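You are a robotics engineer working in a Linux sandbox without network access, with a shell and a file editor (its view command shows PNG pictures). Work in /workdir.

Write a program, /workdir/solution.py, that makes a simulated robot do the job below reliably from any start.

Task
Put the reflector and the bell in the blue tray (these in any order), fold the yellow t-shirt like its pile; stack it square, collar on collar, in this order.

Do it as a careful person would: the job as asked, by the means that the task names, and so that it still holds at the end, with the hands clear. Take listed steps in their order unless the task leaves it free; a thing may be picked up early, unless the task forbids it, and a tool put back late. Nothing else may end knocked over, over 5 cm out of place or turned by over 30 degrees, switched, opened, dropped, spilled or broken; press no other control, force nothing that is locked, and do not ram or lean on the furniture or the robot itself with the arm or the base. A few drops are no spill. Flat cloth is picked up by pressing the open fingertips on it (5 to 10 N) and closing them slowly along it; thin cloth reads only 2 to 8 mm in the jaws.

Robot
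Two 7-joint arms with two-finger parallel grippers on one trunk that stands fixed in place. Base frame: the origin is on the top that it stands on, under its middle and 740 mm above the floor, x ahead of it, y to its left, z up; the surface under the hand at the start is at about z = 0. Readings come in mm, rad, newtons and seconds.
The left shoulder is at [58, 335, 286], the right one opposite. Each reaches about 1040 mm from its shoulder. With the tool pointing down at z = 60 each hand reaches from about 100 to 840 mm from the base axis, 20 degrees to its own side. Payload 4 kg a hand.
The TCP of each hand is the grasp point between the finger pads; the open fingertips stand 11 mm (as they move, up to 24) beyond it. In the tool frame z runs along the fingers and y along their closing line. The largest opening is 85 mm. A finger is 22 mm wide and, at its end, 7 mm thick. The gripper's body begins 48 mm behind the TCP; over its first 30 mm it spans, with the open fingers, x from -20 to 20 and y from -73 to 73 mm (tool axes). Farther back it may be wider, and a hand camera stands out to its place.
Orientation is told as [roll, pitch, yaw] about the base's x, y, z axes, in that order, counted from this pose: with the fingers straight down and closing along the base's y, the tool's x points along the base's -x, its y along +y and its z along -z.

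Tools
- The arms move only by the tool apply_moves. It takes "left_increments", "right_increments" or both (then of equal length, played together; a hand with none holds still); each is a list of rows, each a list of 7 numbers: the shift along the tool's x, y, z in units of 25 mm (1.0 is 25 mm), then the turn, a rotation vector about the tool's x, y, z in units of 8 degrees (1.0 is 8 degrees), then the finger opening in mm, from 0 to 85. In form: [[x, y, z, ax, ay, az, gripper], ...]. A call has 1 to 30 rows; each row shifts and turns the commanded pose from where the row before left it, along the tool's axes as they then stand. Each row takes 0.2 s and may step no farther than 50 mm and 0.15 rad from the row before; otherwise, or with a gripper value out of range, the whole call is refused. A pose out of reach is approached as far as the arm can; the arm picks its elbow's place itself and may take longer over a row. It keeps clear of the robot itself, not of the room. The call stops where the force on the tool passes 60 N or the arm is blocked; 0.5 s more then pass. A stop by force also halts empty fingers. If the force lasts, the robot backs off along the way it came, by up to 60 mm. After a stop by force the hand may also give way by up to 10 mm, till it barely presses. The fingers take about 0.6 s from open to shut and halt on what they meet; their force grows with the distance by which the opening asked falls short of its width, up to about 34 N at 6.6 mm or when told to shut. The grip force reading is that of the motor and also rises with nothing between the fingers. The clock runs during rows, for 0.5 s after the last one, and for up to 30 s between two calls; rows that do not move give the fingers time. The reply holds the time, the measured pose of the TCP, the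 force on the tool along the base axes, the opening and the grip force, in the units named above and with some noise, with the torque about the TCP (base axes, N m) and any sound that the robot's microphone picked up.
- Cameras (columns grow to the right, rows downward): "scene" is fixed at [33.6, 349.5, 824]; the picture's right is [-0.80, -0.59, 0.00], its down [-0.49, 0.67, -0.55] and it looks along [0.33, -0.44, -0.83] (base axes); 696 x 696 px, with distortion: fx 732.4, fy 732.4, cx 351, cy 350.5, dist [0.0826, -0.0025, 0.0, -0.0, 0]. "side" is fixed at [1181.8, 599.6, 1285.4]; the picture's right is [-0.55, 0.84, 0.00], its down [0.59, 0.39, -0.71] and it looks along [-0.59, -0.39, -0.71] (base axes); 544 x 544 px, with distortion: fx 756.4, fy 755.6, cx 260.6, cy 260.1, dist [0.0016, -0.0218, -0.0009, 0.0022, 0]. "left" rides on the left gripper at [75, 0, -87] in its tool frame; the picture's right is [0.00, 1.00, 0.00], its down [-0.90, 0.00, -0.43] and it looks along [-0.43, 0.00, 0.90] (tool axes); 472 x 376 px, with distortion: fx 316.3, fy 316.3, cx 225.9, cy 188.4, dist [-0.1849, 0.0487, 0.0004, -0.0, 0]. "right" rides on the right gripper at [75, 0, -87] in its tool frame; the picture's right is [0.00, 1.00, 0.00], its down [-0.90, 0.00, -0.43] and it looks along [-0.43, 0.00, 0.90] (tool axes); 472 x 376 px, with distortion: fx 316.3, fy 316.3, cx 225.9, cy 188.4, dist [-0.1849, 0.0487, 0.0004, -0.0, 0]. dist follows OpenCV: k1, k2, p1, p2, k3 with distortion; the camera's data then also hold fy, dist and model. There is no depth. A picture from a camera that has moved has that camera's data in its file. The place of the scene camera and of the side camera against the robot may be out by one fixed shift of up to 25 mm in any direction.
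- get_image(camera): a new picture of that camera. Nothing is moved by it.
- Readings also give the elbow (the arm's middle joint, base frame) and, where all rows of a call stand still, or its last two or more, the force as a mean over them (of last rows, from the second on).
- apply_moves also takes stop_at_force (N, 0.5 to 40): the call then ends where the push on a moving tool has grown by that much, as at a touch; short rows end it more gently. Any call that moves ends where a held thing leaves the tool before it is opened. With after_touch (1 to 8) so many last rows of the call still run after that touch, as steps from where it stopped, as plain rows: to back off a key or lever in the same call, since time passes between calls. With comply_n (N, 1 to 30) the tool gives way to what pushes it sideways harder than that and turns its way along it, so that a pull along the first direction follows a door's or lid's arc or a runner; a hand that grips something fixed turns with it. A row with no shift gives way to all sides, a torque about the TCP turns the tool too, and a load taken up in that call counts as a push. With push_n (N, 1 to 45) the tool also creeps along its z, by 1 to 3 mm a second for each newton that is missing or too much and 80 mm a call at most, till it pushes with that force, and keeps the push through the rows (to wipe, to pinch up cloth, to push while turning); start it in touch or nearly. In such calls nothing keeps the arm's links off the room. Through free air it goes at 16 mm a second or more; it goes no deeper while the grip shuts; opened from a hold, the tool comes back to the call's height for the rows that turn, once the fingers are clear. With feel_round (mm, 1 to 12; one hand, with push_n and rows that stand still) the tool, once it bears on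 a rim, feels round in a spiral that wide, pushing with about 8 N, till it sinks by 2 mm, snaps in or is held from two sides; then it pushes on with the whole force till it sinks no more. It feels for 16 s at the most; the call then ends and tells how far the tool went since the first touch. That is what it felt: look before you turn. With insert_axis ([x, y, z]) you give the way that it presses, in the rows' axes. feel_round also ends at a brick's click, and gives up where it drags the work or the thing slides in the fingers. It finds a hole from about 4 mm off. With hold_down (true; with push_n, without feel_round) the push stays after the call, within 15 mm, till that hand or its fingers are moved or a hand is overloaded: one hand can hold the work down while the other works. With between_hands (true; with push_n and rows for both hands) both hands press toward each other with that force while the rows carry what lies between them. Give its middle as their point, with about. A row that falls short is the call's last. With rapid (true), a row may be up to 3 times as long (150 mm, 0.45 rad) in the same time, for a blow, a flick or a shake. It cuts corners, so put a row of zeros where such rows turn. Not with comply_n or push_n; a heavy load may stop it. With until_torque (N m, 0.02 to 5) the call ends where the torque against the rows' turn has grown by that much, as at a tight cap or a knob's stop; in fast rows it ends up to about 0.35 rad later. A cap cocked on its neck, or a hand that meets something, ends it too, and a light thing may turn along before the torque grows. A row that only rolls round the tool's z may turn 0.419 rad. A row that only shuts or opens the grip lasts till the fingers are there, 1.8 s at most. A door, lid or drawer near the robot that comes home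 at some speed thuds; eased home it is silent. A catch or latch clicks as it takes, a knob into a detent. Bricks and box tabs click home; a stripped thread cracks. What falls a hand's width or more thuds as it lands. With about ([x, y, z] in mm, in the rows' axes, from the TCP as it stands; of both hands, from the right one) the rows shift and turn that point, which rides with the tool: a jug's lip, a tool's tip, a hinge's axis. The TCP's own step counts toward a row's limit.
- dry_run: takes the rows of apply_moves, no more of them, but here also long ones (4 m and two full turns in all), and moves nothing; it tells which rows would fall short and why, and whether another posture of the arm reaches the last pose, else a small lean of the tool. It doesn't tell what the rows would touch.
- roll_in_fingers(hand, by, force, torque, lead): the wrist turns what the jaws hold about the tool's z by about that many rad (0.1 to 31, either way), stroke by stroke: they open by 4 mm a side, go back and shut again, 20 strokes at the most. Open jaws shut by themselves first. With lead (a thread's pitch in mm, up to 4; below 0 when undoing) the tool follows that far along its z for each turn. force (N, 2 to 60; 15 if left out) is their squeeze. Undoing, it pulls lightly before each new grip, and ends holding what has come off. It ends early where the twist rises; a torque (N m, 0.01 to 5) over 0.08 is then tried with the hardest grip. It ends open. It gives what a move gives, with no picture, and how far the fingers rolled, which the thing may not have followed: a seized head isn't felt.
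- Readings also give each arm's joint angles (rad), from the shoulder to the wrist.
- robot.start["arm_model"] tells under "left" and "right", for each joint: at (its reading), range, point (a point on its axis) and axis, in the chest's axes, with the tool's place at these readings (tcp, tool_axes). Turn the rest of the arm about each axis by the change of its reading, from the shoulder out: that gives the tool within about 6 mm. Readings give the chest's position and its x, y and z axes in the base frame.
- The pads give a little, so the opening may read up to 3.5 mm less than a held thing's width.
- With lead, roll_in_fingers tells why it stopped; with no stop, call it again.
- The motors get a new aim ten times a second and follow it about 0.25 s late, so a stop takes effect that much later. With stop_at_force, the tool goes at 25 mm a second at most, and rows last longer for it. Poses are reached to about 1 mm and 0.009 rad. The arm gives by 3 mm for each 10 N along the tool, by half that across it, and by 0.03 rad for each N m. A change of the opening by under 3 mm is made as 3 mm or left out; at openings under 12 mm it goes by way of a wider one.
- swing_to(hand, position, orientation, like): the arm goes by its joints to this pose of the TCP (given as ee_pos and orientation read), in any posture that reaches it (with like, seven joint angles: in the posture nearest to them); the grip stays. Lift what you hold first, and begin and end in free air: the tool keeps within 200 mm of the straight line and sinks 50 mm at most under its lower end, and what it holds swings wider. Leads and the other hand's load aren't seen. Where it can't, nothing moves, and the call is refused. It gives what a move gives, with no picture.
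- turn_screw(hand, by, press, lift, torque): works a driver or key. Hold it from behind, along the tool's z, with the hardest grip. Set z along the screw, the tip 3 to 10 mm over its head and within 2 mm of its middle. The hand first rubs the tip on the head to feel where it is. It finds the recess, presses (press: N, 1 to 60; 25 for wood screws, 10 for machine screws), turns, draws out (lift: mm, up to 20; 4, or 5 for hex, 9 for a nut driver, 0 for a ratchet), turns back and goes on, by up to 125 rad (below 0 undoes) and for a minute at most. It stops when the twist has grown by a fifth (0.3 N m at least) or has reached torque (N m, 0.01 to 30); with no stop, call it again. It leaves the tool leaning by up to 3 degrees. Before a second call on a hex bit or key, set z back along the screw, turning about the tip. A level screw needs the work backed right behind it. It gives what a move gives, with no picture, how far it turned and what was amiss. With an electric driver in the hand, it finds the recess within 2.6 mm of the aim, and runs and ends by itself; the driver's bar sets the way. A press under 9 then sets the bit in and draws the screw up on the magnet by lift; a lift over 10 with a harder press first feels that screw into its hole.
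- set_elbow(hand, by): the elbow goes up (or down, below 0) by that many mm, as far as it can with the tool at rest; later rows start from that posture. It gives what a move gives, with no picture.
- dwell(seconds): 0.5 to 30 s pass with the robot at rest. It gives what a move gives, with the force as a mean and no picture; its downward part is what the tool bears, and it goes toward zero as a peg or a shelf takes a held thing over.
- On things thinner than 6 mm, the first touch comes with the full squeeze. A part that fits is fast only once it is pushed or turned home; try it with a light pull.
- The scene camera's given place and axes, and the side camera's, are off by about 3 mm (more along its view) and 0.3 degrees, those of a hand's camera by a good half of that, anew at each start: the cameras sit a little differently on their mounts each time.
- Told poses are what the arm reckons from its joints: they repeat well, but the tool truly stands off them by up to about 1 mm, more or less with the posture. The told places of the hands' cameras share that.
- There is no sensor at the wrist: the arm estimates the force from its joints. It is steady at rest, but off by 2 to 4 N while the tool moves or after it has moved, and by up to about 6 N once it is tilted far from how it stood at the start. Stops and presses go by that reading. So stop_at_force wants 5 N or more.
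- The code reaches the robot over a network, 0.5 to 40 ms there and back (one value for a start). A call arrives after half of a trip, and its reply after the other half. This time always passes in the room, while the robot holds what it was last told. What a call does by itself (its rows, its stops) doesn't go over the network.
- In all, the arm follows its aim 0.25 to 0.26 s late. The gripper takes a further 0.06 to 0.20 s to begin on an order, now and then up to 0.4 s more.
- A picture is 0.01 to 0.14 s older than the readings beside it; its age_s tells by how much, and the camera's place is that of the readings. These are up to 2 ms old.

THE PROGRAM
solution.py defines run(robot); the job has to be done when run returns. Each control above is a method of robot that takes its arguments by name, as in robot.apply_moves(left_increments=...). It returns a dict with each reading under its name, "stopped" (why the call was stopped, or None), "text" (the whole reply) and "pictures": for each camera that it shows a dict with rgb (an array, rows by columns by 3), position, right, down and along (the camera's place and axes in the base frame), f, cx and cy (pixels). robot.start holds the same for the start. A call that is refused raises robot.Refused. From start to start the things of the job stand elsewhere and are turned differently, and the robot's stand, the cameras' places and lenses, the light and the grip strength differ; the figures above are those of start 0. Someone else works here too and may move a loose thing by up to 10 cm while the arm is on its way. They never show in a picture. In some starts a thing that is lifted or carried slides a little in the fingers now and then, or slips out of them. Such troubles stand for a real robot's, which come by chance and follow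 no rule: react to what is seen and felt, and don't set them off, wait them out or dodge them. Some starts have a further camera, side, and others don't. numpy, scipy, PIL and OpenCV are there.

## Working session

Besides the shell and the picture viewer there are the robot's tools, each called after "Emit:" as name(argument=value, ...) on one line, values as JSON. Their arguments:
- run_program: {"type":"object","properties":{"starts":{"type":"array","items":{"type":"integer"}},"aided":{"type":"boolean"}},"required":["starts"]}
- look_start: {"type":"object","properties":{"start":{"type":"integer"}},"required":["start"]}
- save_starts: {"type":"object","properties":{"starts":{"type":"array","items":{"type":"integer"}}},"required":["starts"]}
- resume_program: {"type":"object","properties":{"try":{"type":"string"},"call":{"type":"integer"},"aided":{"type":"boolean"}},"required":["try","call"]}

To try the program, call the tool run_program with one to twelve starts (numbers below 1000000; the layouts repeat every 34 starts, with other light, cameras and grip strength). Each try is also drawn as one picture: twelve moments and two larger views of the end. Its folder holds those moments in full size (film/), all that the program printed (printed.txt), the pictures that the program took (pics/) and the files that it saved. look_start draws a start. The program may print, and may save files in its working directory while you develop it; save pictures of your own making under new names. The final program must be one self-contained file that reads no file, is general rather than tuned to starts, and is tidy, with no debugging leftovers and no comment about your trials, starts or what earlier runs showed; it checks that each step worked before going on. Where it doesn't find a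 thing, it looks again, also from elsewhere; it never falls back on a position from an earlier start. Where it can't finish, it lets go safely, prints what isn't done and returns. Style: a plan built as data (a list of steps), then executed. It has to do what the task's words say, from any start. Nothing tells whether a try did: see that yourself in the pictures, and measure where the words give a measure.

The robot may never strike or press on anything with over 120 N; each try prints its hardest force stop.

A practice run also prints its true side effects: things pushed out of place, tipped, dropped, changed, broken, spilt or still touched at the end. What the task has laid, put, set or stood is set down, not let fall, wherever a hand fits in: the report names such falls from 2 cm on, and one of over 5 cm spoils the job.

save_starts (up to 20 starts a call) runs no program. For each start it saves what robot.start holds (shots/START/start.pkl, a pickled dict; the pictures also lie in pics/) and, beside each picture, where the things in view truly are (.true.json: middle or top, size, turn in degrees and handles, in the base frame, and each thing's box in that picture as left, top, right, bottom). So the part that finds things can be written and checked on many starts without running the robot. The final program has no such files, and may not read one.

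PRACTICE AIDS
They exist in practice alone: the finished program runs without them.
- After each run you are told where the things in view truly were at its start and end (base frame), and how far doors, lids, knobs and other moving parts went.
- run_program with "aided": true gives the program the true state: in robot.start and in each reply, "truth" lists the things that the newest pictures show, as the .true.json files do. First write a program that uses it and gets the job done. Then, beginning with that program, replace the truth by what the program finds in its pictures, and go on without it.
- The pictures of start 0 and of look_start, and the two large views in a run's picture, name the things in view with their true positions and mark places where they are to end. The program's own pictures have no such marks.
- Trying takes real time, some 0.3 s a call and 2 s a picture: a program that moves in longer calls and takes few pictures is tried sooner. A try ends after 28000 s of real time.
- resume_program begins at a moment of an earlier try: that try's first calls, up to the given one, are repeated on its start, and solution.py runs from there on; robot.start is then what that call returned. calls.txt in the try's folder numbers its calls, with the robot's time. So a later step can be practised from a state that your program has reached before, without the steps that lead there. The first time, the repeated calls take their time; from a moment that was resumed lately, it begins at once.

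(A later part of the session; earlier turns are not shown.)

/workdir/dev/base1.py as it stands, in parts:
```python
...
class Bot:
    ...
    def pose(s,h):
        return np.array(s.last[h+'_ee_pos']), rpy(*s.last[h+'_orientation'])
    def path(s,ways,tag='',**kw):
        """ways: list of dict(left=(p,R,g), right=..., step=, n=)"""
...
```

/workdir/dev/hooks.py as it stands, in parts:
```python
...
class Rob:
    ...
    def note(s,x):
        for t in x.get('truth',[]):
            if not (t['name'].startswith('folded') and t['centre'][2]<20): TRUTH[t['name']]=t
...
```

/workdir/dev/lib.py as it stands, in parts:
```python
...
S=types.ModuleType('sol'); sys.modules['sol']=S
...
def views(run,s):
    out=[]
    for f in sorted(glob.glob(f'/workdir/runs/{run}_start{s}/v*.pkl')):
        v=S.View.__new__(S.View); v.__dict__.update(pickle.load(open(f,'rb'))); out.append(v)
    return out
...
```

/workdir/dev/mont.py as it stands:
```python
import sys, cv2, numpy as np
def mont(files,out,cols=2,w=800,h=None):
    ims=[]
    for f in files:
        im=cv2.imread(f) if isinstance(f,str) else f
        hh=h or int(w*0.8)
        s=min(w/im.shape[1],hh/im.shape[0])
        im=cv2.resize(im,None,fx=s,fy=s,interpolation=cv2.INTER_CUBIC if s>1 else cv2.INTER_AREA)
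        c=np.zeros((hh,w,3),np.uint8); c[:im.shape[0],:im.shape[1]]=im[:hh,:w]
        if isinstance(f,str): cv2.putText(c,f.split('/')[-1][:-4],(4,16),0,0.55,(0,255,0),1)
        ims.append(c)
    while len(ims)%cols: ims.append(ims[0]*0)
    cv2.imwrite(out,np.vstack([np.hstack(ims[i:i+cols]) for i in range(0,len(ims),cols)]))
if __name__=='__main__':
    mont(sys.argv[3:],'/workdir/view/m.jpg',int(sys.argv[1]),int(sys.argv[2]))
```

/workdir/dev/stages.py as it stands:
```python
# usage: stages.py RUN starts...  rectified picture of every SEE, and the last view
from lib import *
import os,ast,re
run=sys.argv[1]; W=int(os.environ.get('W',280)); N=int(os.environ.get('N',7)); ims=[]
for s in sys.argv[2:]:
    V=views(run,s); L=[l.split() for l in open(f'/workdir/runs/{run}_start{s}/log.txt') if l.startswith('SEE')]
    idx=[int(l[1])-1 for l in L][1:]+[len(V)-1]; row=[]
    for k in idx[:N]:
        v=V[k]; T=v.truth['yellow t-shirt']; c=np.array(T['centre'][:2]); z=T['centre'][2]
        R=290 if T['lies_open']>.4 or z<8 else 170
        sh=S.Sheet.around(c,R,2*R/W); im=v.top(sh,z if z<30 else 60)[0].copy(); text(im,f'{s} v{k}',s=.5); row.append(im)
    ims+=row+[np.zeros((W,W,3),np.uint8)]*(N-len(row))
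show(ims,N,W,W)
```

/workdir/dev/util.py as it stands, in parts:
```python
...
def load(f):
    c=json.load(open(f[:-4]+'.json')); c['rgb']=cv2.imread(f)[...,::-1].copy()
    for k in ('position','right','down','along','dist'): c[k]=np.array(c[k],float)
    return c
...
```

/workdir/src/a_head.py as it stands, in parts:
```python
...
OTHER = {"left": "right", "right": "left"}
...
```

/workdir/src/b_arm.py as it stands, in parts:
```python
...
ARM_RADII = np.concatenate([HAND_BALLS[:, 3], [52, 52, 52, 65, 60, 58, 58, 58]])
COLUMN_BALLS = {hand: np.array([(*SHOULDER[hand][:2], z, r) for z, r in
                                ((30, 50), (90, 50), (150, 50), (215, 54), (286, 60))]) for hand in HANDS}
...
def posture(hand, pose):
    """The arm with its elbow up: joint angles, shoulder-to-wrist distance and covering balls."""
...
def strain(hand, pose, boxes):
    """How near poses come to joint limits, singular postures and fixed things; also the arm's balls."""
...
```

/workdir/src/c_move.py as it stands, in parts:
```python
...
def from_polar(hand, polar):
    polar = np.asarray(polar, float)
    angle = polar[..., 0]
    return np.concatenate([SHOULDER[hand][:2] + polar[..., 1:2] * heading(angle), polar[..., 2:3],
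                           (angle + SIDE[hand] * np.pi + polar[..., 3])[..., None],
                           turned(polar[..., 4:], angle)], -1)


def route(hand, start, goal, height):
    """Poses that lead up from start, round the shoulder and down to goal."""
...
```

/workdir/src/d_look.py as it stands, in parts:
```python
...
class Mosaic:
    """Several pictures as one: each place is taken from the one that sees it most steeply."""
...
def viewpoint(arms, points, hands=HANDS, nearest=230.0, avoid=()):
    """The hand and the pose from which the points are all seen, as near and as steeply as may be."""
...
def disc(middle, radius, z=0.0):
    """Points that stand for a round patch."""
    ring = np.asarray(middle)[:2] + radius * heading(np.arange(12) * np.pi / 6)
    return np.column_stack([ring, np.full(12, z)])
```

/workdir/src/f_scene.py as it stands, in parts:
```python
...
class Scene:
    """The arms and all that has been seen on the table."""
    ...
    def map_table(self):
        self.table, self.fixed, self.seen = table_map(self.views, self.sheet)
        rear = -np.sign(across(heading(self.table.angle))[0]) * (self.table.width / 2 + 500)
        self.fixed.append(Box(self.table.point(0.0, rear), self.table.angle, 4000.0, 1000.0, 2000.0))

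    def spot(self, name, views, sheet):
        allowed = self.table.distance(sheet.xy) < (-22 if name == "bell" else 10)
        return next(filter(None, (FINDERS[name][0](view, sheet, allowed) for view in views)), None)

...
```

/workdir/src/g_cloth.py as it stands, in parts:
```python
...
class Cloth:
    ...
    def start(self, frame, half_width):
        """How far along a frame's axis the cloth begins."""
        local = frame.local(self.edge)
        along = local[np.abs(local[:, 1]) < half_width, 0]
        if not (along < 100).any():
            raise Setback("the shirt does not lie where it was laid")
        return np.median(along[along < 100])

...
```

View /workdir/view/m.jpg

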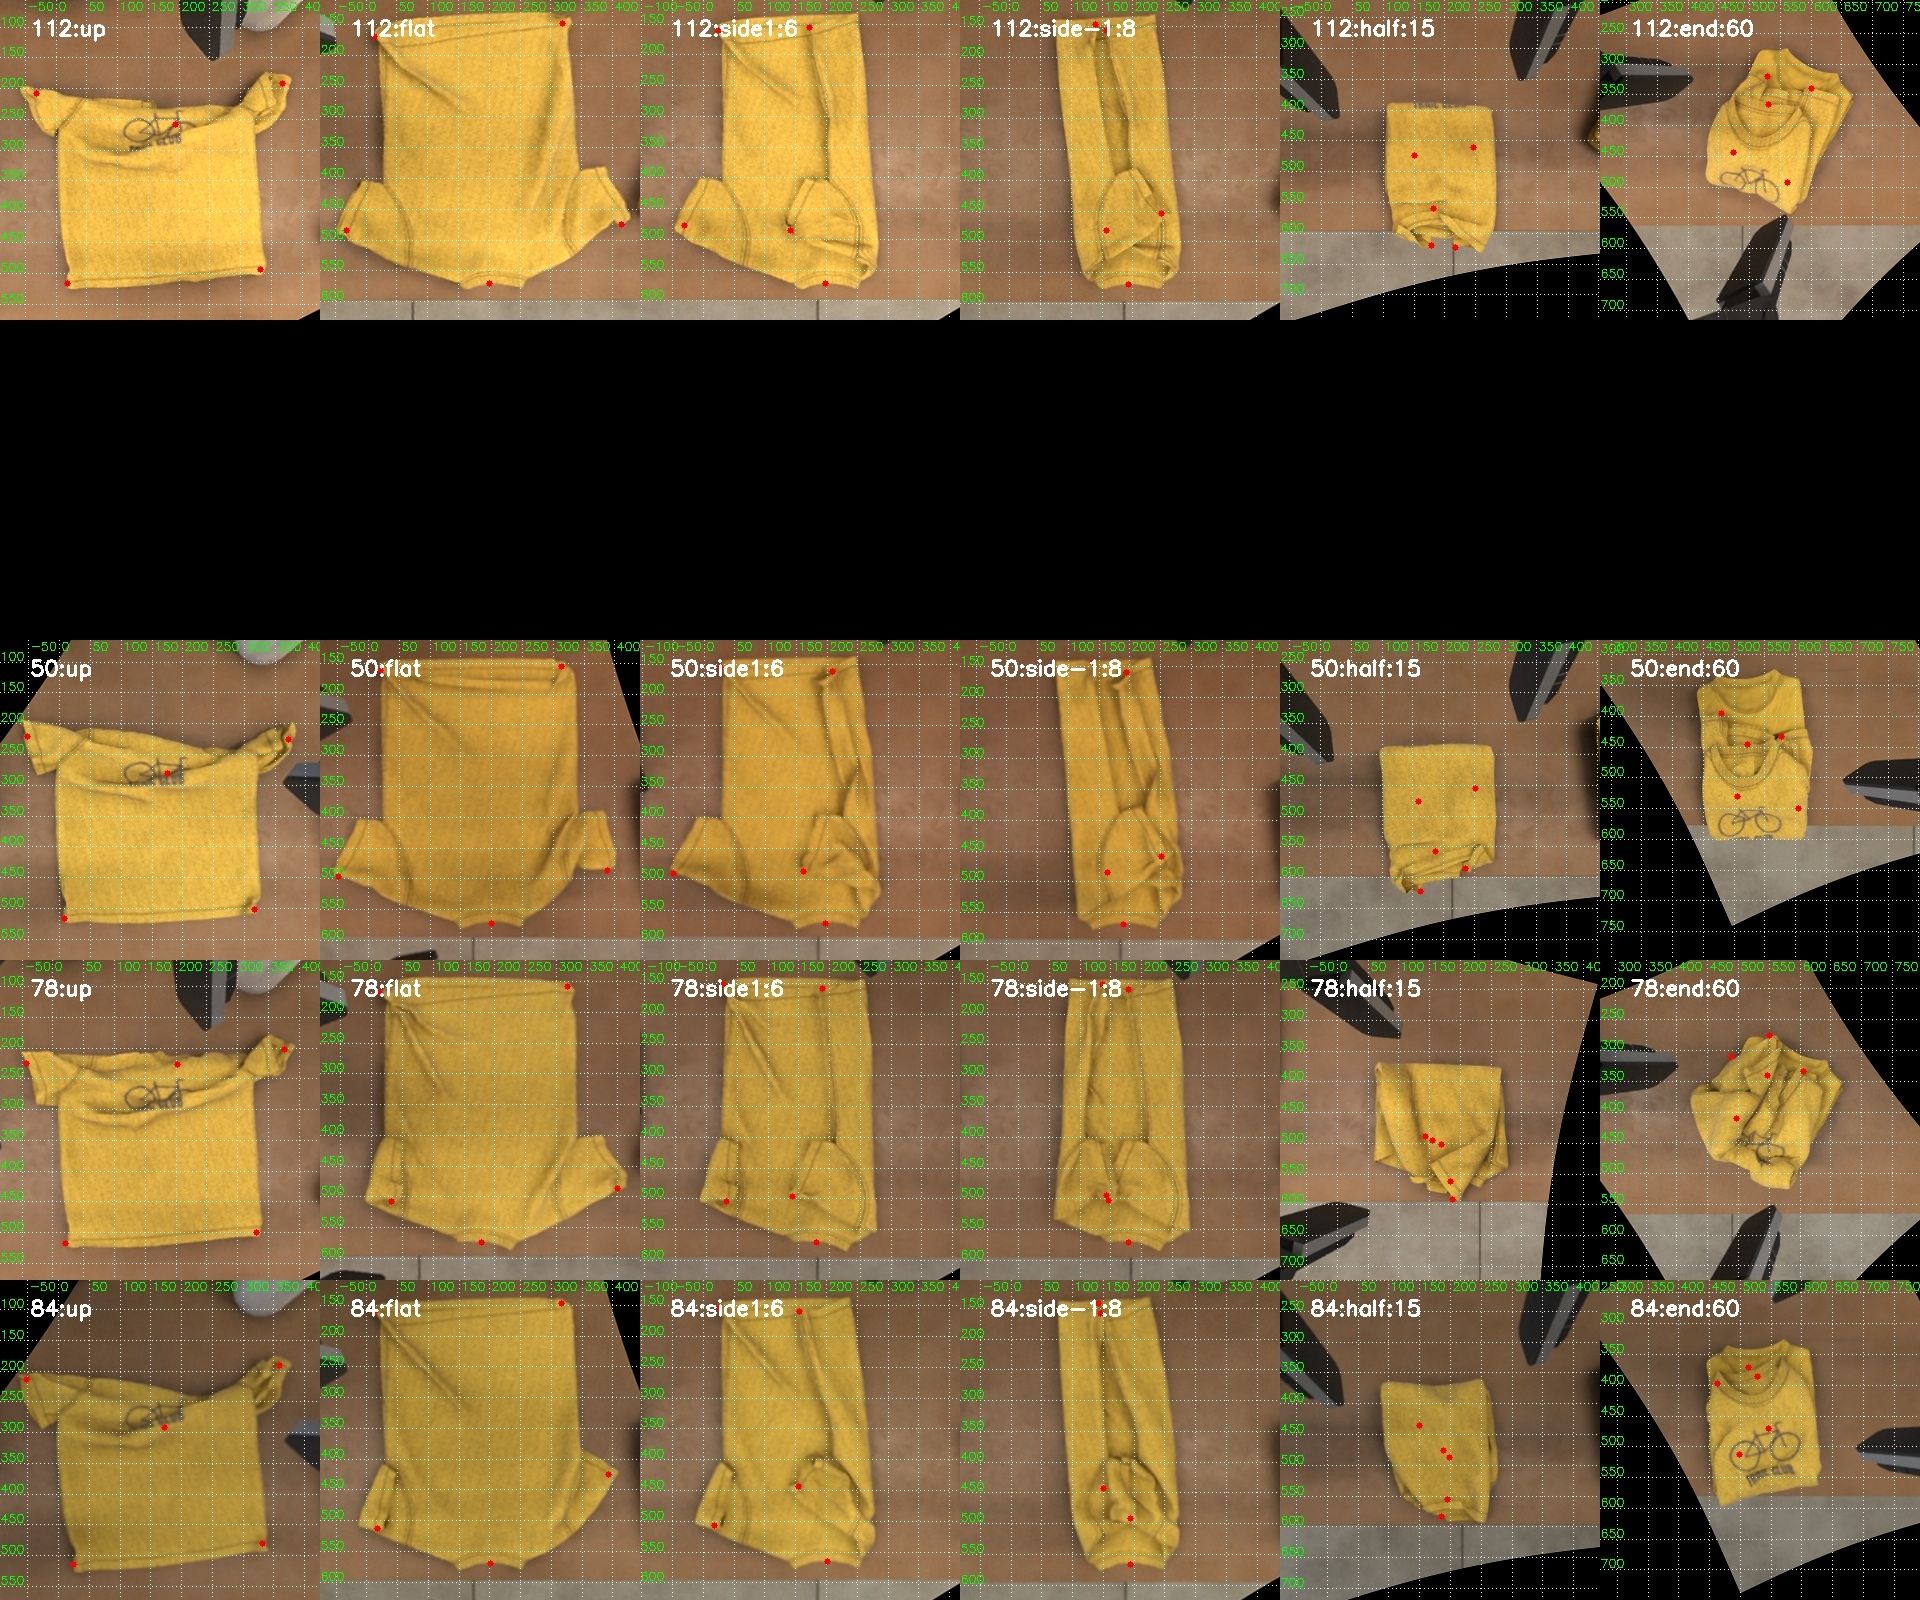

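```bash
cd /workdir; for s in 74 81; do echo == $s; tail -12 runs/012_start$s/log.txt | cut -c1-330; done; echo == 70; tail -5 runs/012_start70/log.txt | cut -c1-300; tail -20 runs/012_start70/printed.txt; grep -h -o 'elb .*' runs/012_start*/log.txt | awk '{m=($2>$3)?$2:$3; b=int(m/30)*30; h[b]++} END{for(k in h) print k,h[k]}' | sort -n
```

```text
== 74
apply_moves t 140.1 real 59 None [('l', [490.3, -454.4, 26.6], [-2.4, 0.2, 6.3], 4.0), ('r', [246.3, -563.8, 29.9], [0.3, 1.8, 8.7], 3.2)] elb 2.0 81.0
apply_moves t 146.6 real 83 None [('l', [195.6, -208.0, 79.5], [0.0, 0.4, -0.5], 3.6), ('r', [230.2, -505.2, 80.7], [0.8, 2.8, -1.7], 2.8)] elb 14.0 34.0
apply_moves t 147.5 real 11 None [('l', [145.9, -213.3, 34.4], [1.6, 0.9, 4.0], 3.6), ('r', [183.3, -509.7, 31.5], [-0.1, 2.3, 0.7], 2.8)] elb 13.0 57.0
apply_moves t 151.0 real 25 None [('l', [145.3, -212.9, 123.0], [-0.4, -0.2, -0.7], 34.4), ('r', [203.9, -508.0, 117.4], [-1.4, 3.1, -3.2], 34.0)] elb 11.0 38.0
apply_moves t 156.4 real 8 None [('l', [415.1, -114.1, 506.3], [0.6, 1.6, -0.8], 85.2), ('r', [335.8, -723.8, 263.7], [-0.1, 0.6, 0.0], 34.0)] elb 80.0 107.0
VIEW 20 left
SEE 20 61 119688 0.0 Box(middle=array([ 138., -364.]), angle=np.float64(0.08726646259971647), length=0, width=0, height=0.0) {'name': 'yellow t-shirt', 'centre': [307.0, -337.0, 5.0], 'corners': [[109.0, -200.0, 2.0], [150.0, -517.0, 16.0], [459.0, -480.0, 2.0], [328.0, -132.0, 32.0]], 'top_z': 34.0, 'own_corners': [[136.0, -201
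CARRY 61 6.5 {'left': [120.0, -214.0, 1.0, 97.0, 1.0, -7.0, 145.0, -214.0, 10.0, 95.0, 1.0, -7.0], 'right': [156.0, -515.0, 1.0, -278.0, 3.0, 22.0, 171.0, -511.0, 10.0, -280.0, 4.0, 22.0]}
apply_moves t 160.8 real 7 None [('l', [120.0, -211.1, 156.7], [-0.6, 0.5, -0.3], 36.0), ('r', [155.3, -522.9, 134.2], [-0.8, -1.9, -0.5], 36.9)] elb 69.0 142.0
apply_moves t 161.9 real 1 None [('l', [120.2, -211.1, 157.0], [-0.7, 0.6, -0.2], 36.0), ('r', [155.5, -523.2, 134.5], [-0.6, -1.8, -0.4], 36.9)] elb 69.0 143.0
apply_moves t 164.7 real 3 None [('l', [268.1, -215.4, 512.0], [-1.0, 1.3, -0.3], 85.2), ('r', [336.6, -724.5, 263.6], [-0.6, -0.6, -1.7], 36.9)] elb 38.0 107.0
VIEW 21 left
== 81
apply_moves t 187.8 real 61 None [('l', [172.9, 381.5, 30.2], [1.0, -0.2, -1.5], 2.5), ('r', [106.9, 87.6, 33.9], [1.7, -0.1, 1.1], 3.1)] elb 48.0 69.0
apply_moves t 190.7 real 18 None [('l', [195.8, 382.0, 114.0], [1.7, -0.3, -1.5], 34.4), ('r', [107.5, 87.3, 125.3], [-0.6, 0.3, -1.4], 34.1)] elb 42.0 72.0
apply_moves t 193.7 real 3 None [('l', [494.5, 532.6, 265.4], [0.6, 0.3, -2.0], 34.4), ('r', [263.8, 139.0, 442.5], [-0.4, -1.0, -0.8], 85.2)] elb 22.0 25.0
VIEW 23 right
apply_moves t 197.0 real 4 None [('l', [494.5, 532.6, 266.1], [0.7, 0.2, -1.8], 34.4), ('r', [378.1, -19.0, 509.0], [0.9, 0.8, -0.2], 85.2)] elb 22.0 20.0
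VIEW 24 right
SEE 24 73 139408 0.0 Box(middle=array([114., 238.]), angle=np.float64(-0.17453292519943295), length=0, width=0, height=0.0) {'name': 'yellow t-shirt', 'centre': [328.0, 203.0, 4.0], 'corners': [[90.0, 92.0, 9.0], [400.0, -37.0, 21.0], [471.0, 417.0, 8.0], [163.0, 390.0, 3.0]], 'top_z': 28.0, 'own_corners': [[108.0, 89.0, 14.0], 
CARRY 73 2.0 {'left': [469.0, 411.0, 1.0, 168.0, -7.0, 2.0, 411.0, 134.0, 12.0, 168.0, -7.0, 2.0], 'right': [169.0, 379.0, 1.0, -57.0, -12.0, 19.0, 153.0, 305.0, 12.0, -57.0, -25.0, 11.0]}
apply_moves t 204.2 real 9 None [('l', [101.3, 807.7, 264.7], [1.3, 1.0, -1.7], 34.4), ('r', [177.6, 365.7, 178.8], [0.9, -1.7, -0.6], 36.3)] elb 67.0 38.0
apply_moves t 205.3 real 2 None [('l', [101.3, 807.8, 264.5], [1.3, 0.9, -1.8], 34.4), ('r', [177.2, 364.8, 178.6], [1.6, -1.7, -0.7], 36.3)] elb 67.0 39.0
apply_moves t 208.6 real 4 None [('l', [101.6, 807.6, 264.5], [1.4, 1.0, -2.0], 34.4), ('r', [318.8, 93.0, 511.7], [0.8, -1.5, -0.6], 84.9)] elb 67.0 12.0
VIEW 25 right
== 70
apply_moves t 20.7 real 3 None [('l', [482.3, 329.3, 472.9], [0.5, -0.3, -0.4], 85.1), ('r', [481.3, -329.4, 472.7], [-1.0, -1.7, 1.4], 85.1)] elb 5.0 6.0
VIEW 3 left
VIEW 4 right
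apply_moves t 23.3 real 2 None [('l', [377.3, 11.4, 472.7], [1.4, 0.1, -0.8], 85.1), ('r', [481.3, -329.8, 472.8], [-1.1, -1.4, 1.4], 85.1)] elb 34.0 6.0
VIEW 5 left
Traceback (most recent call last):
  File "solution.py", line 1381, in run
    survey(scene)
    ~~~~~~^^^^^^^
  File "solution.py", line 824, in survey
    scene.locate("pile")
    ~~~~~~~~~~~~^^^^^^^^
  File "solution.py", line 798, in locate
    views.append(look_at(self.arms, disc(guess.middle, radius), hands=hands, avoid=views))
                 ~~~~~~~^^^^^^^^^^^^^^^^^^^^^^^^^^^^^^^^^^^^^^^^^^^^^^^^^^^^^^^^^^^^^^^^^
  File "solution.py", line 564, in look_at
    arms.travel({hand: pose, OTHER[hand]: arms.aside(OTHER[hand], pose, sight)}, {hand: OPEN})
    ~~~~~~~~~~~^^^^^^^^^^^^^^^^^^^^^^^^^^^^^^^^^^^^^^^^^^^^^^^^^^^^^^^^^^^^^^^^^^^^^^^^^^^^^^^
  File "solution.py", line 428, in travel
    raise Setback("there is no free way for the arms")
<run_path>.Setback: there is no free way for the arms
0 152
30 247
60 167
90 89
120 25
150 13
180 2
210 8
240 4
```

```bash
cd /workdir; python3 - <<'E'
import pickle,pprint
s=pickle.load(open('shots/0/start.pkl','rb'))
pprint.pprint(s['arm_model'],width=200,compact=True)
E
grep -h -B1 -A0 'apply_moves t' runs/012_start71/log.txt | sed -n 28,45p | cut -c1-260
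```

```text
{'left': {'at': [-0.47927, 0.33755, -1.16902, 1.46992, 0.31015, 1.53624, 2.46318],
          'axis': [[0.0, 0.0, -1.0], [-0.4611, 0.8874, 0.0], [0.2939, 0.1527, 0.9436], [0.5903, 0.7474, -0.3048], [0.7776, -0.6279, -0.0339], [0.6282, 0.778, 0.0002], [0.0007, -0.0003, -1.0]],
          'point': [[60.0, 330.0, -128.3], [57.5, 334.8, 0.0], [116.4, 372.6, 198.5], [174.5, 399.9, 399.0], [332.8, 264.3, 393.9], [415.1, 197.6, 390.3], [415.1, 197.5, 222.8]],
          'range': [[-3.05433, 3.05433], [-2.19911, 2.19911], [-3.05433, 3.05433], [0.03491, 2.53073], [-3.05433, 3.05433], [-2.04204, 2.04204], [-3.05433, 3.05433]],
          'slides': [False, False, False, False, False, False, False],
          'tcp': [415.2, 197.4, 80.8],
          'tool_axes': [[-1.0, 0.0009, -0.0007], [0.0009, 1.0, -0.0003], [0.0007, -0.0003, -1.0]]},
 'right': {'at': [-0.19513, 0.31992, -0.80006, 1.60047, 0.23492, 1.31964, 2.50333],
           'axis': [[0.0, 0.0, 1.0], [0.1939, 0.981, 0.0], [-0.3085, 0.061, -0.9493], [-0.5329, 0.8156, 0.2256], [-0.7784, -0.577, 0.2473], [-0.5955, 0.8034, 0.0001], [-0.001, -0.0008, 1.0]],
           'point': [[60.0, -330.0, -128.3], [59.0, -335.3, 0.0], [122.6, -354.4, 199.7], [184.1, -362.0, 400.9], [343.0, -236.5, 350.8], [425.3, -175.3, 324.6], [425.4, -175.0, 157.1]],
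           'range': [[-3.05433, 3.05433], [-2.19911, 2.19911], [-3.05433, 3.05433], [0.03491, 2.53073], [-3.05433, 3.05433], [-2.04204, 2.04204], [-3.05433, 3.05433]],
           'slides': [False, False, False, False, False, False, False],
           'tcp': [425.6, -174.9, 15.1],
           'tool_axes': [[-1.0, 0.0004, -0.001], [0.0004, 1.0, 0.0008], [0.001, 0.0008, -1.0]]}}
apply_moves t 62.5 real 2 None [('l', [511.0, 166.9, 403.3], [-0.5, -1.1, 1.0], 85.3), ('r', [210.8, -642.2, 233.3], [0.3, 0.9, -0.2], 84.8)] elb 25.0 12.0
VIEW 12 right
apply_moves t 64.6 real 2 None [('l', [511.0, 167.0, 403.4], [-0.5, -1.3, 1.0], 85.3), ('r', [330.0, -583.1, 173.6], [-0.9, -0.8, -1.7], 84.8)] elb 25.0 8.0
VIEW 13 right
apply_moves t 67.2 real 3 None [('l', [511.0, 166.8, 403.5], [-0.4, -1.1, 0.9], 85.3), ('r', [393.1, -584.5, 112.9], [0.0, -0.9, -0.7], 84.8)] elb 25.0 47.0
VIEW 14 right
apply_moves t 68.5 real 2 None [('l', [511.0, 166.9, 403.5], [-0.5, -1.1, 1.0], 85.3), ('r', [392.8, -584.5, 74.8], [0.2, -2.0, 1.6], 70.8)] elb 25.0 49.0
apply_moves t 71.0 real 3 None [('l', [511.0, 166.9, 403.4], [-0.6, -1.2, 1.1], 85.3), ('r', [393.5, -584.5, 27.1], [-0.3, -0.6, 2.5], 70.8)] elb 25.0 50.0
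apply_moves t 72.8 real 2 None [('l', [511.0, 166.9, 403.4], [-0.6, -1.1, 1.0], 85.3), ('r', [393.4, -584.6, 28.3], [-0.3, -0.7, 4.3], 44.1)] elb 25.0 51.0
apply_moves t 74.7 real 4 None [('l', [511.0, 166.9, 403.4], [-0.4, -1.1, 1.1], 85.3), ('r', [258.6, -586.3, 76.2], [1.4, -2.3, -0.9], 44.1)] elb 25.0 48.0
apply_moves t 77.4 real 4 stopped in row 2 (right hand): the force on the tool changed by as much as was asked; the commanded pose now lies on the row's line, as far along as the tool got [('l', [511.0, 166.9, 403.4], [-0.6, -1.1, 0.9], 85.3), ('r', [257.6, -5
apply_moves t 79.4 real 2 None [('l', [511.1, 166.8, 403.3], [-0.5, -1.0, 0.8], 85.3), ('r', [258.9, -586.0, 112.5], [0.9, -1.1, -1.8], 58.4)] elb 25.0 48.0
apply_moves t 81.8 real 4 None [('l', [511.0, 166.8, 403.4], [-0.5, -1.1, 1.0], 85.3), ('r', [211.0, -642.3, 234.2], [-0.2, 0.8, -0.3], 85.3)] elb 25.0 3.0
VIEW 15 right
apply_moves t 83.3 real 1 None [('l', [511.0, 166.9, 403.5], [-0.5, -1.1, 1.0], 85.3), ('r', [245.0, -591.3, 171.5], [-0.1, -0.1, -2.1], 85.3)] elb 25.0 1.0
VIEW 16 right
apply_moves t 99.2 real 13 None [('l', [267.1, -165.5, 304.0], [0.2, 1.7, 0.6], 85.3), ('r', [244.9, -591.6, 171.7], [0.0, -0.1, -2.0], 85.3)] elb 44.0 1.0
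--
```

```bash
cd /workdir; ls -d runs/00[1-7]*| tr '\n' ' '; echo; grep -l dry_run runs/00*/solution.py | head; head -c 2500 runs/001*/printed.txt; echo; cat dev/e2.py | head -40; head -c 1500 runs/002*/printed.txt
```

```text
runs/003_start0 runs/004_start0 runs/004_start22 runs/005_start14 runs/006_start0 runs/006_start14 runs/007_start1 runs/007_start10 runs/007_start14 runs/007_start16 
runs/006_start0/solution.py
runs/006_start14/solution.py

def run(robot):
    b=Bot(robot)
    T={t['name']:t for t in robot.start['truth']}['yellow t-shirt']
    A=np.array(T['own_corners'][2][:2]); B=np.array(T['own_corners'][3][:2]); C=np.array(T['centre'][:2])
    a=np.arctan2(*(A-B)[::-1])-np.pi/2
    u=(A-B)/np.linalg.norm(A-B)
    A=A+u*2; B=B-u*10
    RL=rpy(0,0,a+np.pi/2); RR=rpy(0,0,a-np.pi/2)
    def pinch(h,P,R):
        b.go(**{h:([*P,150],R,40)})
        b.go(**{h:([*P,34],R,40)})
        b.go(kw=dict(stop_at_force=6),step=5,**{h:([*P,10],R,40)})
        rows=[[0,0,0,0,0,0,g] for g in (32,24,16,8,0,0)]
        b.last=robot.apply_moves(**{h+'_increments':rows},push_n=7)
        print(b.last['text'])
    pinch('left',A,RL)
    b.snap('left','p1')
    b.go(left=([*(A+u*40),60],RL,0))
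    pinch('right',B,RR)
    b.snap('right','p2')
    b.go(left=([330,C[1]+150,250],rpy(0,0,np.pi/2),0),right=([330,C[1]-150,250],rpy(0,0,-np.pi/2),0))
    b.go(left=([380,C[1]+200,480],rpy(0,0,np.pi/2),0),right=([380,C[1]-200,480],rpy(0,0,-np.pi/2),0))
    b.snap('scene','h1'); print(b.snap('side','h2')['truth'])head: cannot open 'runs/001*/printed.txt' for reading: No such file or directory
head: cannot open 'runs/002*/printed.txt' for reading: No such file or directory
```

```bash
cd /workdir; sed -n 1,200p runs/006_start14/solution.py | tail -40 | cut -c1-200; head -c 2500 runs/006_start14/printed.txt; grep -h -i -o "dry.\{0,300\}" runs/006_start0/printed.txt | head -5
```

```text
            L=s.last=s.r.apply_moves(**{h+'_increments':v[i:i+30] for h,v in rows.items()},**kw)
            print(tag,N,'rows t %.1f (+%.1f)'%(L['time'],L['time']-ts),'real %.1f'%(time.time()-t0),L['stopped'],[(h[0],L[h+'_ee_pos'],L[h+'_ft_force'],L[h+'_gripper_width']) for h in hands])
            if L['stopped']: break
        return L
    def snap(s,cam):
        return s.r.get_image(camera=cam)
    def shirt(s,cams=('left','scene','side')):
        out=None
        for c in cams:
            for t in s.snap(c).get('truth',[]):
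                if t['name']=='yellow t-shirt': out=t
        print(out); return out
def run(robot):
    b=Bot(robot)
    b.path([dict(left=([420,300,250],tool(180),40),right=([420,-300,250],tool(-180),40))],'pre')
    print(b.last['text'])
    def dry(tag,ways):
        hands=[h for h in ('left','right') if any(h in w for w in ways)]
        cur={h:b.pose(h) for h in hands}; rows={h+'_increments':[] for h in hands}
        for w in ways:
            for h in hands:
                p0,Rc=cur[h]; p,R=w.get(h,cur[h]); p=np.array(p,float)
                rows[h+'_increments'].append([*map(float,Rc.T@(p-p0)/25),*map(float,np.degrees(Rot.from_matrix(Rc.T@R).as_rotvec())/8),20.])
                cur[h]=(p,R)
        t0=time.time()
        try: r=robot.dry_run(**rows)
        except robot.Refused as e: print(tag,'REFUSED',e); return
        print('##',tag,'%.1fs'%(time.time()-t0),{k:v for k,v in r.items() if k!='text'},r['text'][:700])
    for name,yl,yr,p in [('inner',90,-90,0),('inner15',90,-90,15),('outer',270,-270,0),('outer15',270,-270,-15),('far',180,-180,0),('mixed',90,-270,0)]:
        dry(name,[dict(left=([420,d/2,250],tool(yl,p)),right=([420,-d/2,250],tool(yr,p))) for d in [500,320,300,280,260,240,220,200,180,160,140,120,100]])
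    for p in (0,-15,-30,-45):
        dry('near %d'%p,[dict(left=([x,330,30],tool(180,p))) for x in [400,320,300,280,260,240,220,200,180,160,140,120]])
    for p in (0,20,40):
        dry('far %d'%p,[dict(right=([300,y,40],tool(-110,p))) for y in [0,300,340,380,420,460,500,540,580,620]])
    for p in (0,-20):
        dry('pole %d'%p,[dict(left=([x,0,30],tool(180,p))) for x in [400,200,180,160,140,120,100,80,60]])
    dry('cross',[dict(left=([200,y,30],tool(120))) for y in [0,-100,-150,-200,-250,-300,-350,-400]])
    try:
        r=b.path([dict(left=([420,60,250],tool(180),40),right=([420,-60,250],tool(-180),40))],'close'); print(r['text'])
    except robot.Refused as e: print(e)
wall 1798400143.820059
pre 22 rows t 5.0 (+5.0) real 5.8 None [('l', [420.0, 300.4, 249.0], [-0.7, 0.9, -0.5], 39.4), ('r', [420.1, -300.2, 249.5], [-0.1, -0.1, 0.3], 40.1)]
time: 5.0
left_ee_pos: [420.0, 300.4, 249.0]
left_orientation: [0.003, -0.002, 3.142]
left_ft_force: [-0.7, 0.9, -0.5]
left_torque: [-0.44, -0.1, -0.11]
left_gripper_width: 39.4
left_grasp_force: 0.0
left_joint angles: [0.356, 0.192, 0.335, 1.852, -0.073, 1.112, 0.007]
left_elbow: [138.9, 307.0, 698.9]
right_ee_pos: [420.1, -300.2, 249.5]
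right_orientation: [-0.002, -0.005, -3.14]
right_ft_force: [-0.1, -0.1, 0.3]
right_torque: [0.12, -0.24, -0.07]
right_gripper_width: 40.1
right_grasp_force: 0.1
right_joint angles: [2.47, -0.255, 2.283, 1.861, 0.211, 1.126, -0.26]
right_elbow: [149.0, -381.1, 694.0]
left joints allow a turn about the tool's z of: [3.142, -4.189]
right joints allow a turn about the tool's z of: [2.967, -4.363]
chest position: [0.0, 0.2, 285.7]
chest axes: [[1.0, 0.0, 0.0], [0.0, 1.0, 0.0], [0.0, 0.0, 1.0]]
## inner 0.3s {'stopped': None, 'every row is in reach': '', 'pictures': {}} every row is in reach
## inner15 0.3s {'stopped': None, 'every row is in reach': '', 'pictures': {}} every row is in reach
## outer 0.3s {'stopped': None, 'every row is in reach': '', 'pictures': {}} every row is in reach
## outer15 1.3s {'stopped': None, 'every row is in reach': '', 'pictures': {}} every row is in reach
## far 0.2s {'stopped': None, 'every row is in reach': '', 'pictures': {}} every row is in reach
## mixed 0.3s {'stopped': None, 'every row is in reach': '', 'pictures': {}} every row is in reach
## near 0 0.9s {'stopped': None, 'left hand would fall short': 'row 4, 5, 6, 7, 8, 9, 10, 11, 12 (row 4: joint 4 at its end (1 is at the shoulder); short by 18.0 mm and 0.0 rad; no clear posture reaches the last pose from here)', 'pictures': {}} left hand would fall short: row 4, 5, 6, 7, 8, 9, 10, 11, 12 (row 4: joint 4 at its end (1 is at the shoulder); short by 18.0 mm and 0.0 rad; no clear posture reaches the last pose from here)
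## near -15 1.0s {'stopped': None, 'left hand would fall short': 'row 8, 9, 10, 11, 12 (row 8: joint 4 at its end (1 is at the shoulder); short by 19.0 mm and 0.0 rad; no clear posture reaches the last pose from here)', 'pictures': {}} left hand would fall short: row 8, 9, 10, 11, 12 (row 8: joint 4 at its end (1 is at the shoulder); short by 19.0 mm and 0.0 rad; no clear posture reaches the last pose from here)
## near -30 1.0s {'stopped': None, 'left 
```

```bash
cd /workdir; tail -c +2400 runs/006_start14/printed.txt | sed 's/{.*}//' | cut -c1-420 | grep -v -e '^left_' -e '^right_' | head -30; python3 - <<'E'
import sys; sys.path.insert(0,'dev')
from lib import *
np.set_printoptions(precision=2,suppress=True)
for h,p in (('right',[156,-515,110,-278,3,22]),('right',[156,-515,71,-278,3,22]),('right',[177,372,155,-57,-12,19]),('right',[169,379,71,-57,-12,19])):
    p=np.array(p,float); p[3:]=np.radians(p[3:]); j,sp,b=S.posture(h,p)
    print(j,sp,S.strain(h,p,[])[0]); 
    for name,c in (('own',S.COLUMN_BALLS[h]),('other',S.COLUMN_BALLS[S.OTHER[h]]),('mast',S.MAST_BALLS)):
        d=np.linalg.norm(b[:,None]-c[None,:,:3],axis=-1)-S.ARM_RADII[:,None]-c[:,3]
        print(name,np.round(d.min(1)))
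E
```

```text
 0.0 rad; no clear posture reaches the last pose from here)
## near -30 1.0s  left hand would fall short: row 11, 12 (row 11: joint 4 at its end (1 is at the shoulder); short by 9.0 mm and 0.0 rad; no clear posture reaches the last pose from here)
## near -45 1.0s  left hand would fall short: row 12 (row 12: the arm would meet the robot's body; short by 7.0 mm and 0.0 rad; no clear posture reaches the last pose from here)
## far 0 0.7s  right hand would fall short: row 1, 2, 3, 4, 5, 6, 7, 8, 9, 10 (row 1: joint 1 at its end (1 is at the shoulder); short by 83.0 mm and 0.262 rad; no clear posture reaches the last pose from here)
## far 20 0.8s  right hand would fall short: row 1, 2, 3, 4, 5, 6, 7, 8, 9, 10 (row 1: joint 1 at its end (1 is at the shoulder); short by 23.0 mm and 0.07 rad; no clear posture reaches the last pose from here)
## far 40 0.9s  right hand would fall short: row 1, 2, 3, 4, 5, 6, 7, 8, 9, 10 (row 1: joint 1, 4 at its end (1 is at the shoulder); short by 122.0 mm and 0.436 rad; no clear posture reaches the last pose from here)
## pole 0 1.2s  left hand would fall short: row 9 (row 9: the arm would meet the robot's body; short by 10.0 mm and 0.0 rad; no clear posture reaches the last pose from here)
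## pole -20 1.2s  every row is in reach
## cross 1.2s  left hand would fall short: row 8 (row 8: joint 4 at its end (1 is at the shoulder); short by 9.0 mm and 0.0 rad; no clear posture reaches the last pose from here; it does with the tool turned by [-0.244, 0.07, 0.0] rad about the base axes)
close 6 rows t 7.2 (+2.2) real 2.4 None [('l', [421.3, 66.0, 248.0], [0.0, 14.2, -2.4], 39.1), ('r', [421.5, -64.9, 248.5], [-0.5, -15.0, 2.6], 40.1)]
time: 7.2
left joints allow a turn about the tool's z of: [4.712, -3.491]
right joints allow a turn about the tool's z of: [1.92, -4.712]
chest position: [0.0, 0.2, 285.7]
chest axes: [[1.0, 0.0, 0.0], [0.0, 1.0, 0.0], [0.0, 0.0, 1.0]]
[-1.32  0.36  0.    2.2   0.17  0.95 -0.26] 346.2456822665926 0.0
own [143. 132. 169. 148. 125. 227. 218. 235. 164. 191. 229. 228. 240. 268.
 296. 217. 135.  50. -34.]
other [785. 784. 801. 792. 763. 877. 875. 884. 814. 838. 864. 839. 814. 795.
 770. 716. 664. 616. 575.]
mast [467. 468. 497. 494. 474. 565. 577. 593. 523. 542. 560. 523. 480. 436.
 380. 356. 329. 299. 270.]
[-1.32  0.46  0.    2.24  0.2   0.81 -0.23] 333.24318318792393 0.0
own [142. 133. 170. 150. 126. 229. 222. 239. 168. 185. 216. 218. 234. 265.
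 296. 217. 135.  50. -34.]
other [785. 786. 804. 795. 766. 880. 876. 886. 815. 836. 860. 842. 825. 814.
 797. 740. 683. 630. 582.]
mast [465. 463. 491. 486. 465. 560. 575. 590. 522. 542. 560. 533. 500. 466.
 419. 388. 352. 315. 278.]
[1.27 0.87 0.   1.   0.35 1.03 1.02] 647.1020126705015 0.41272783279418945
own [628. 630. 580. 574. 559. 644. 618. 588. 558. 540. 529. 471. 411. 356.
 296. 217. 135.  50. -34.]
other [ 54.  81.  16.  38.  79.  33.  75.  40.  56.  96. 147. 181. 225. 280.
 329. 353. 387. 431. 483.]
mast [338. 365. 304. 313. 311. 366. 352. 312. 304. 289. 274. 214. 156. 108.
  67.  74.  99. 139. 188.]
[1.28 0.97 0.   1.08 0.39 0.87 1.08] 633.6422131635069 2.0002400875091553
own [636. 642. 593. 586. 571. 655. 619. 589. 563. 536. 516. 460. 403. 351.
 296. 217. 135.  50. -34.]
other [ 47.  80.  13.  39.  76.  37.  52.  11.  50.  57.  91. 127. 177. 237.
 290. 324. 367. 418. 477.]
mast [328. 348. 286. 303. 295. 363. 354. 316. 305. 289. 272. 218. 162. 113.
  70.  67.  89. 130. 183.]
```

```bash
cd /workdir; cat > dev/t.py <<'E'
from lib import *
import types
np.set_printoptions(precision=2,suppress=True,linewidth=200)
V=views('012',70)
class R: 
    start=pickle.load(open('/workdir/shots/2/start.pkl','rb'))
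sc=S.Scene(R); sc.views=V[:5]; sc.map_table()
for name in S.FINDERS:
    box=sc.spot(name,[S.Mosaic(sc.views),*sc.views],sc.sheet)
    if box: sc.note(name,box)
a=sc.arms
a.pose={'left':S.from_polar('left',[np.radians(-45),450,450,0,0,0]),'right':S.from_polar('right',[0,430,450,0,np.radians(20),0])}
print(sc.table,sc.fixed,sc.things['pile'])
h,p,c=S.viewpoint(a,S.disc(sc.things['pile'].middle,165))
print(h,p,np.degrees(p[3:]),S.strain(h,p,a.boxes)[0])
for H in (150,300):
    r=S.route(h,a.pose[h],p,H); print(r); print(S.strain(h,r,a.boxes)[0]); print(S.posture(h,r)[0])
E
OMP_NUM_THREADS=1 python3 dev/t.py
```

```text
Box(middle=array([101.75, 201.  ]), angle=np.float64(1.5707963267948966), length=1505.0, width=703.5, height=0.0) [Box(middle=array([-109.13,  817.88]), angle=np.float64(0.7853981633974483), length=91.57032775878906, width=79.19595336914062, height=110.0), Box(middle=array([-750.,  201.]), angle=np.float64(1.5707963267948966), length=4000.0, width=1000.0, height=2000.0)] Box(middle=array([196.87, 548.75]), angle=np.float64(3.141852330874698), length=229.0, width=189.0, height=42.0)
right [142.87 440.75 350.    -1.68   0.07   0.66] [-96.14   4.06  37.78] 0.02030538022518158
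[[ 490.   -330.    450.     -3.14    0.35    0.  ]
 [ 490.   -330.    450.     -3.14    0.35    0.  ]
 [ 541.47  -74.49  416.67   -2.65    0.4     0.21]
 [ 430.01  216.68  383.33   -2.17    0.31    0.46]
 [ 142.87  440.75  350.     -1.68    0.07    0.66]
 [ 142.87  440.75  350.     -1.68    0.07    0.66]]
[33.58 33.58  0.    0.    0.02  0.02]
[[0.   0.02 0.   1.37 0.   1.4  0.  ]
 [0.   0.02 0.   1.37 0.   1.4  0.  ]
 [0.49 0.2  0.   1.31 0.   1.17 0.  ]
 [0.98 0.41 0.   1.17 0.   1.   0.  ]
 [1.46 0.65 0.   0.94 0.   0.88 0.  ]
 [1.46 0.65 0.   0.94 0.   0.88 0.  ]]
[[ 490.   -330.    450.     -3.14    0.35    0.  ]
 [ 490.   -330.    450.     -3.14    0.35    0.  ]
 [ 541.47  -74.49  416.67   -2.65    0.4     0.21]
 [ 430.01  216.68  383.33   -2.17    0.31    0.46]
 [ 142.87  440.75  350.     -1.68    0.07    0.66]
 [ 142.87  440.75  350.     -1.68    0.07    0.66]]
[33.58 33.58  0.    0.    0.02  0.02]
[[0.   0.02 0.   1.37 0.   1.4  0.  ]
 [0.   0.02 0.   1.37 0.   1.4  0.  ]
 [0.49 0.2  0.   1.31 0.   1.17 0.  ]
 [0.98 0.41 0.   1.17 0.   1.   0.  ]
 [1.46 0.65 0.   0.94 0.   0.88 0.  ]
 [1.46 0.65 0.   0.94 0.   0.88 0.  ]]
```

```bash
cd /workdir; N=6 W=300 python3 dev/stages.py 012 74 88 68 81
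```

```text
(no output)
```

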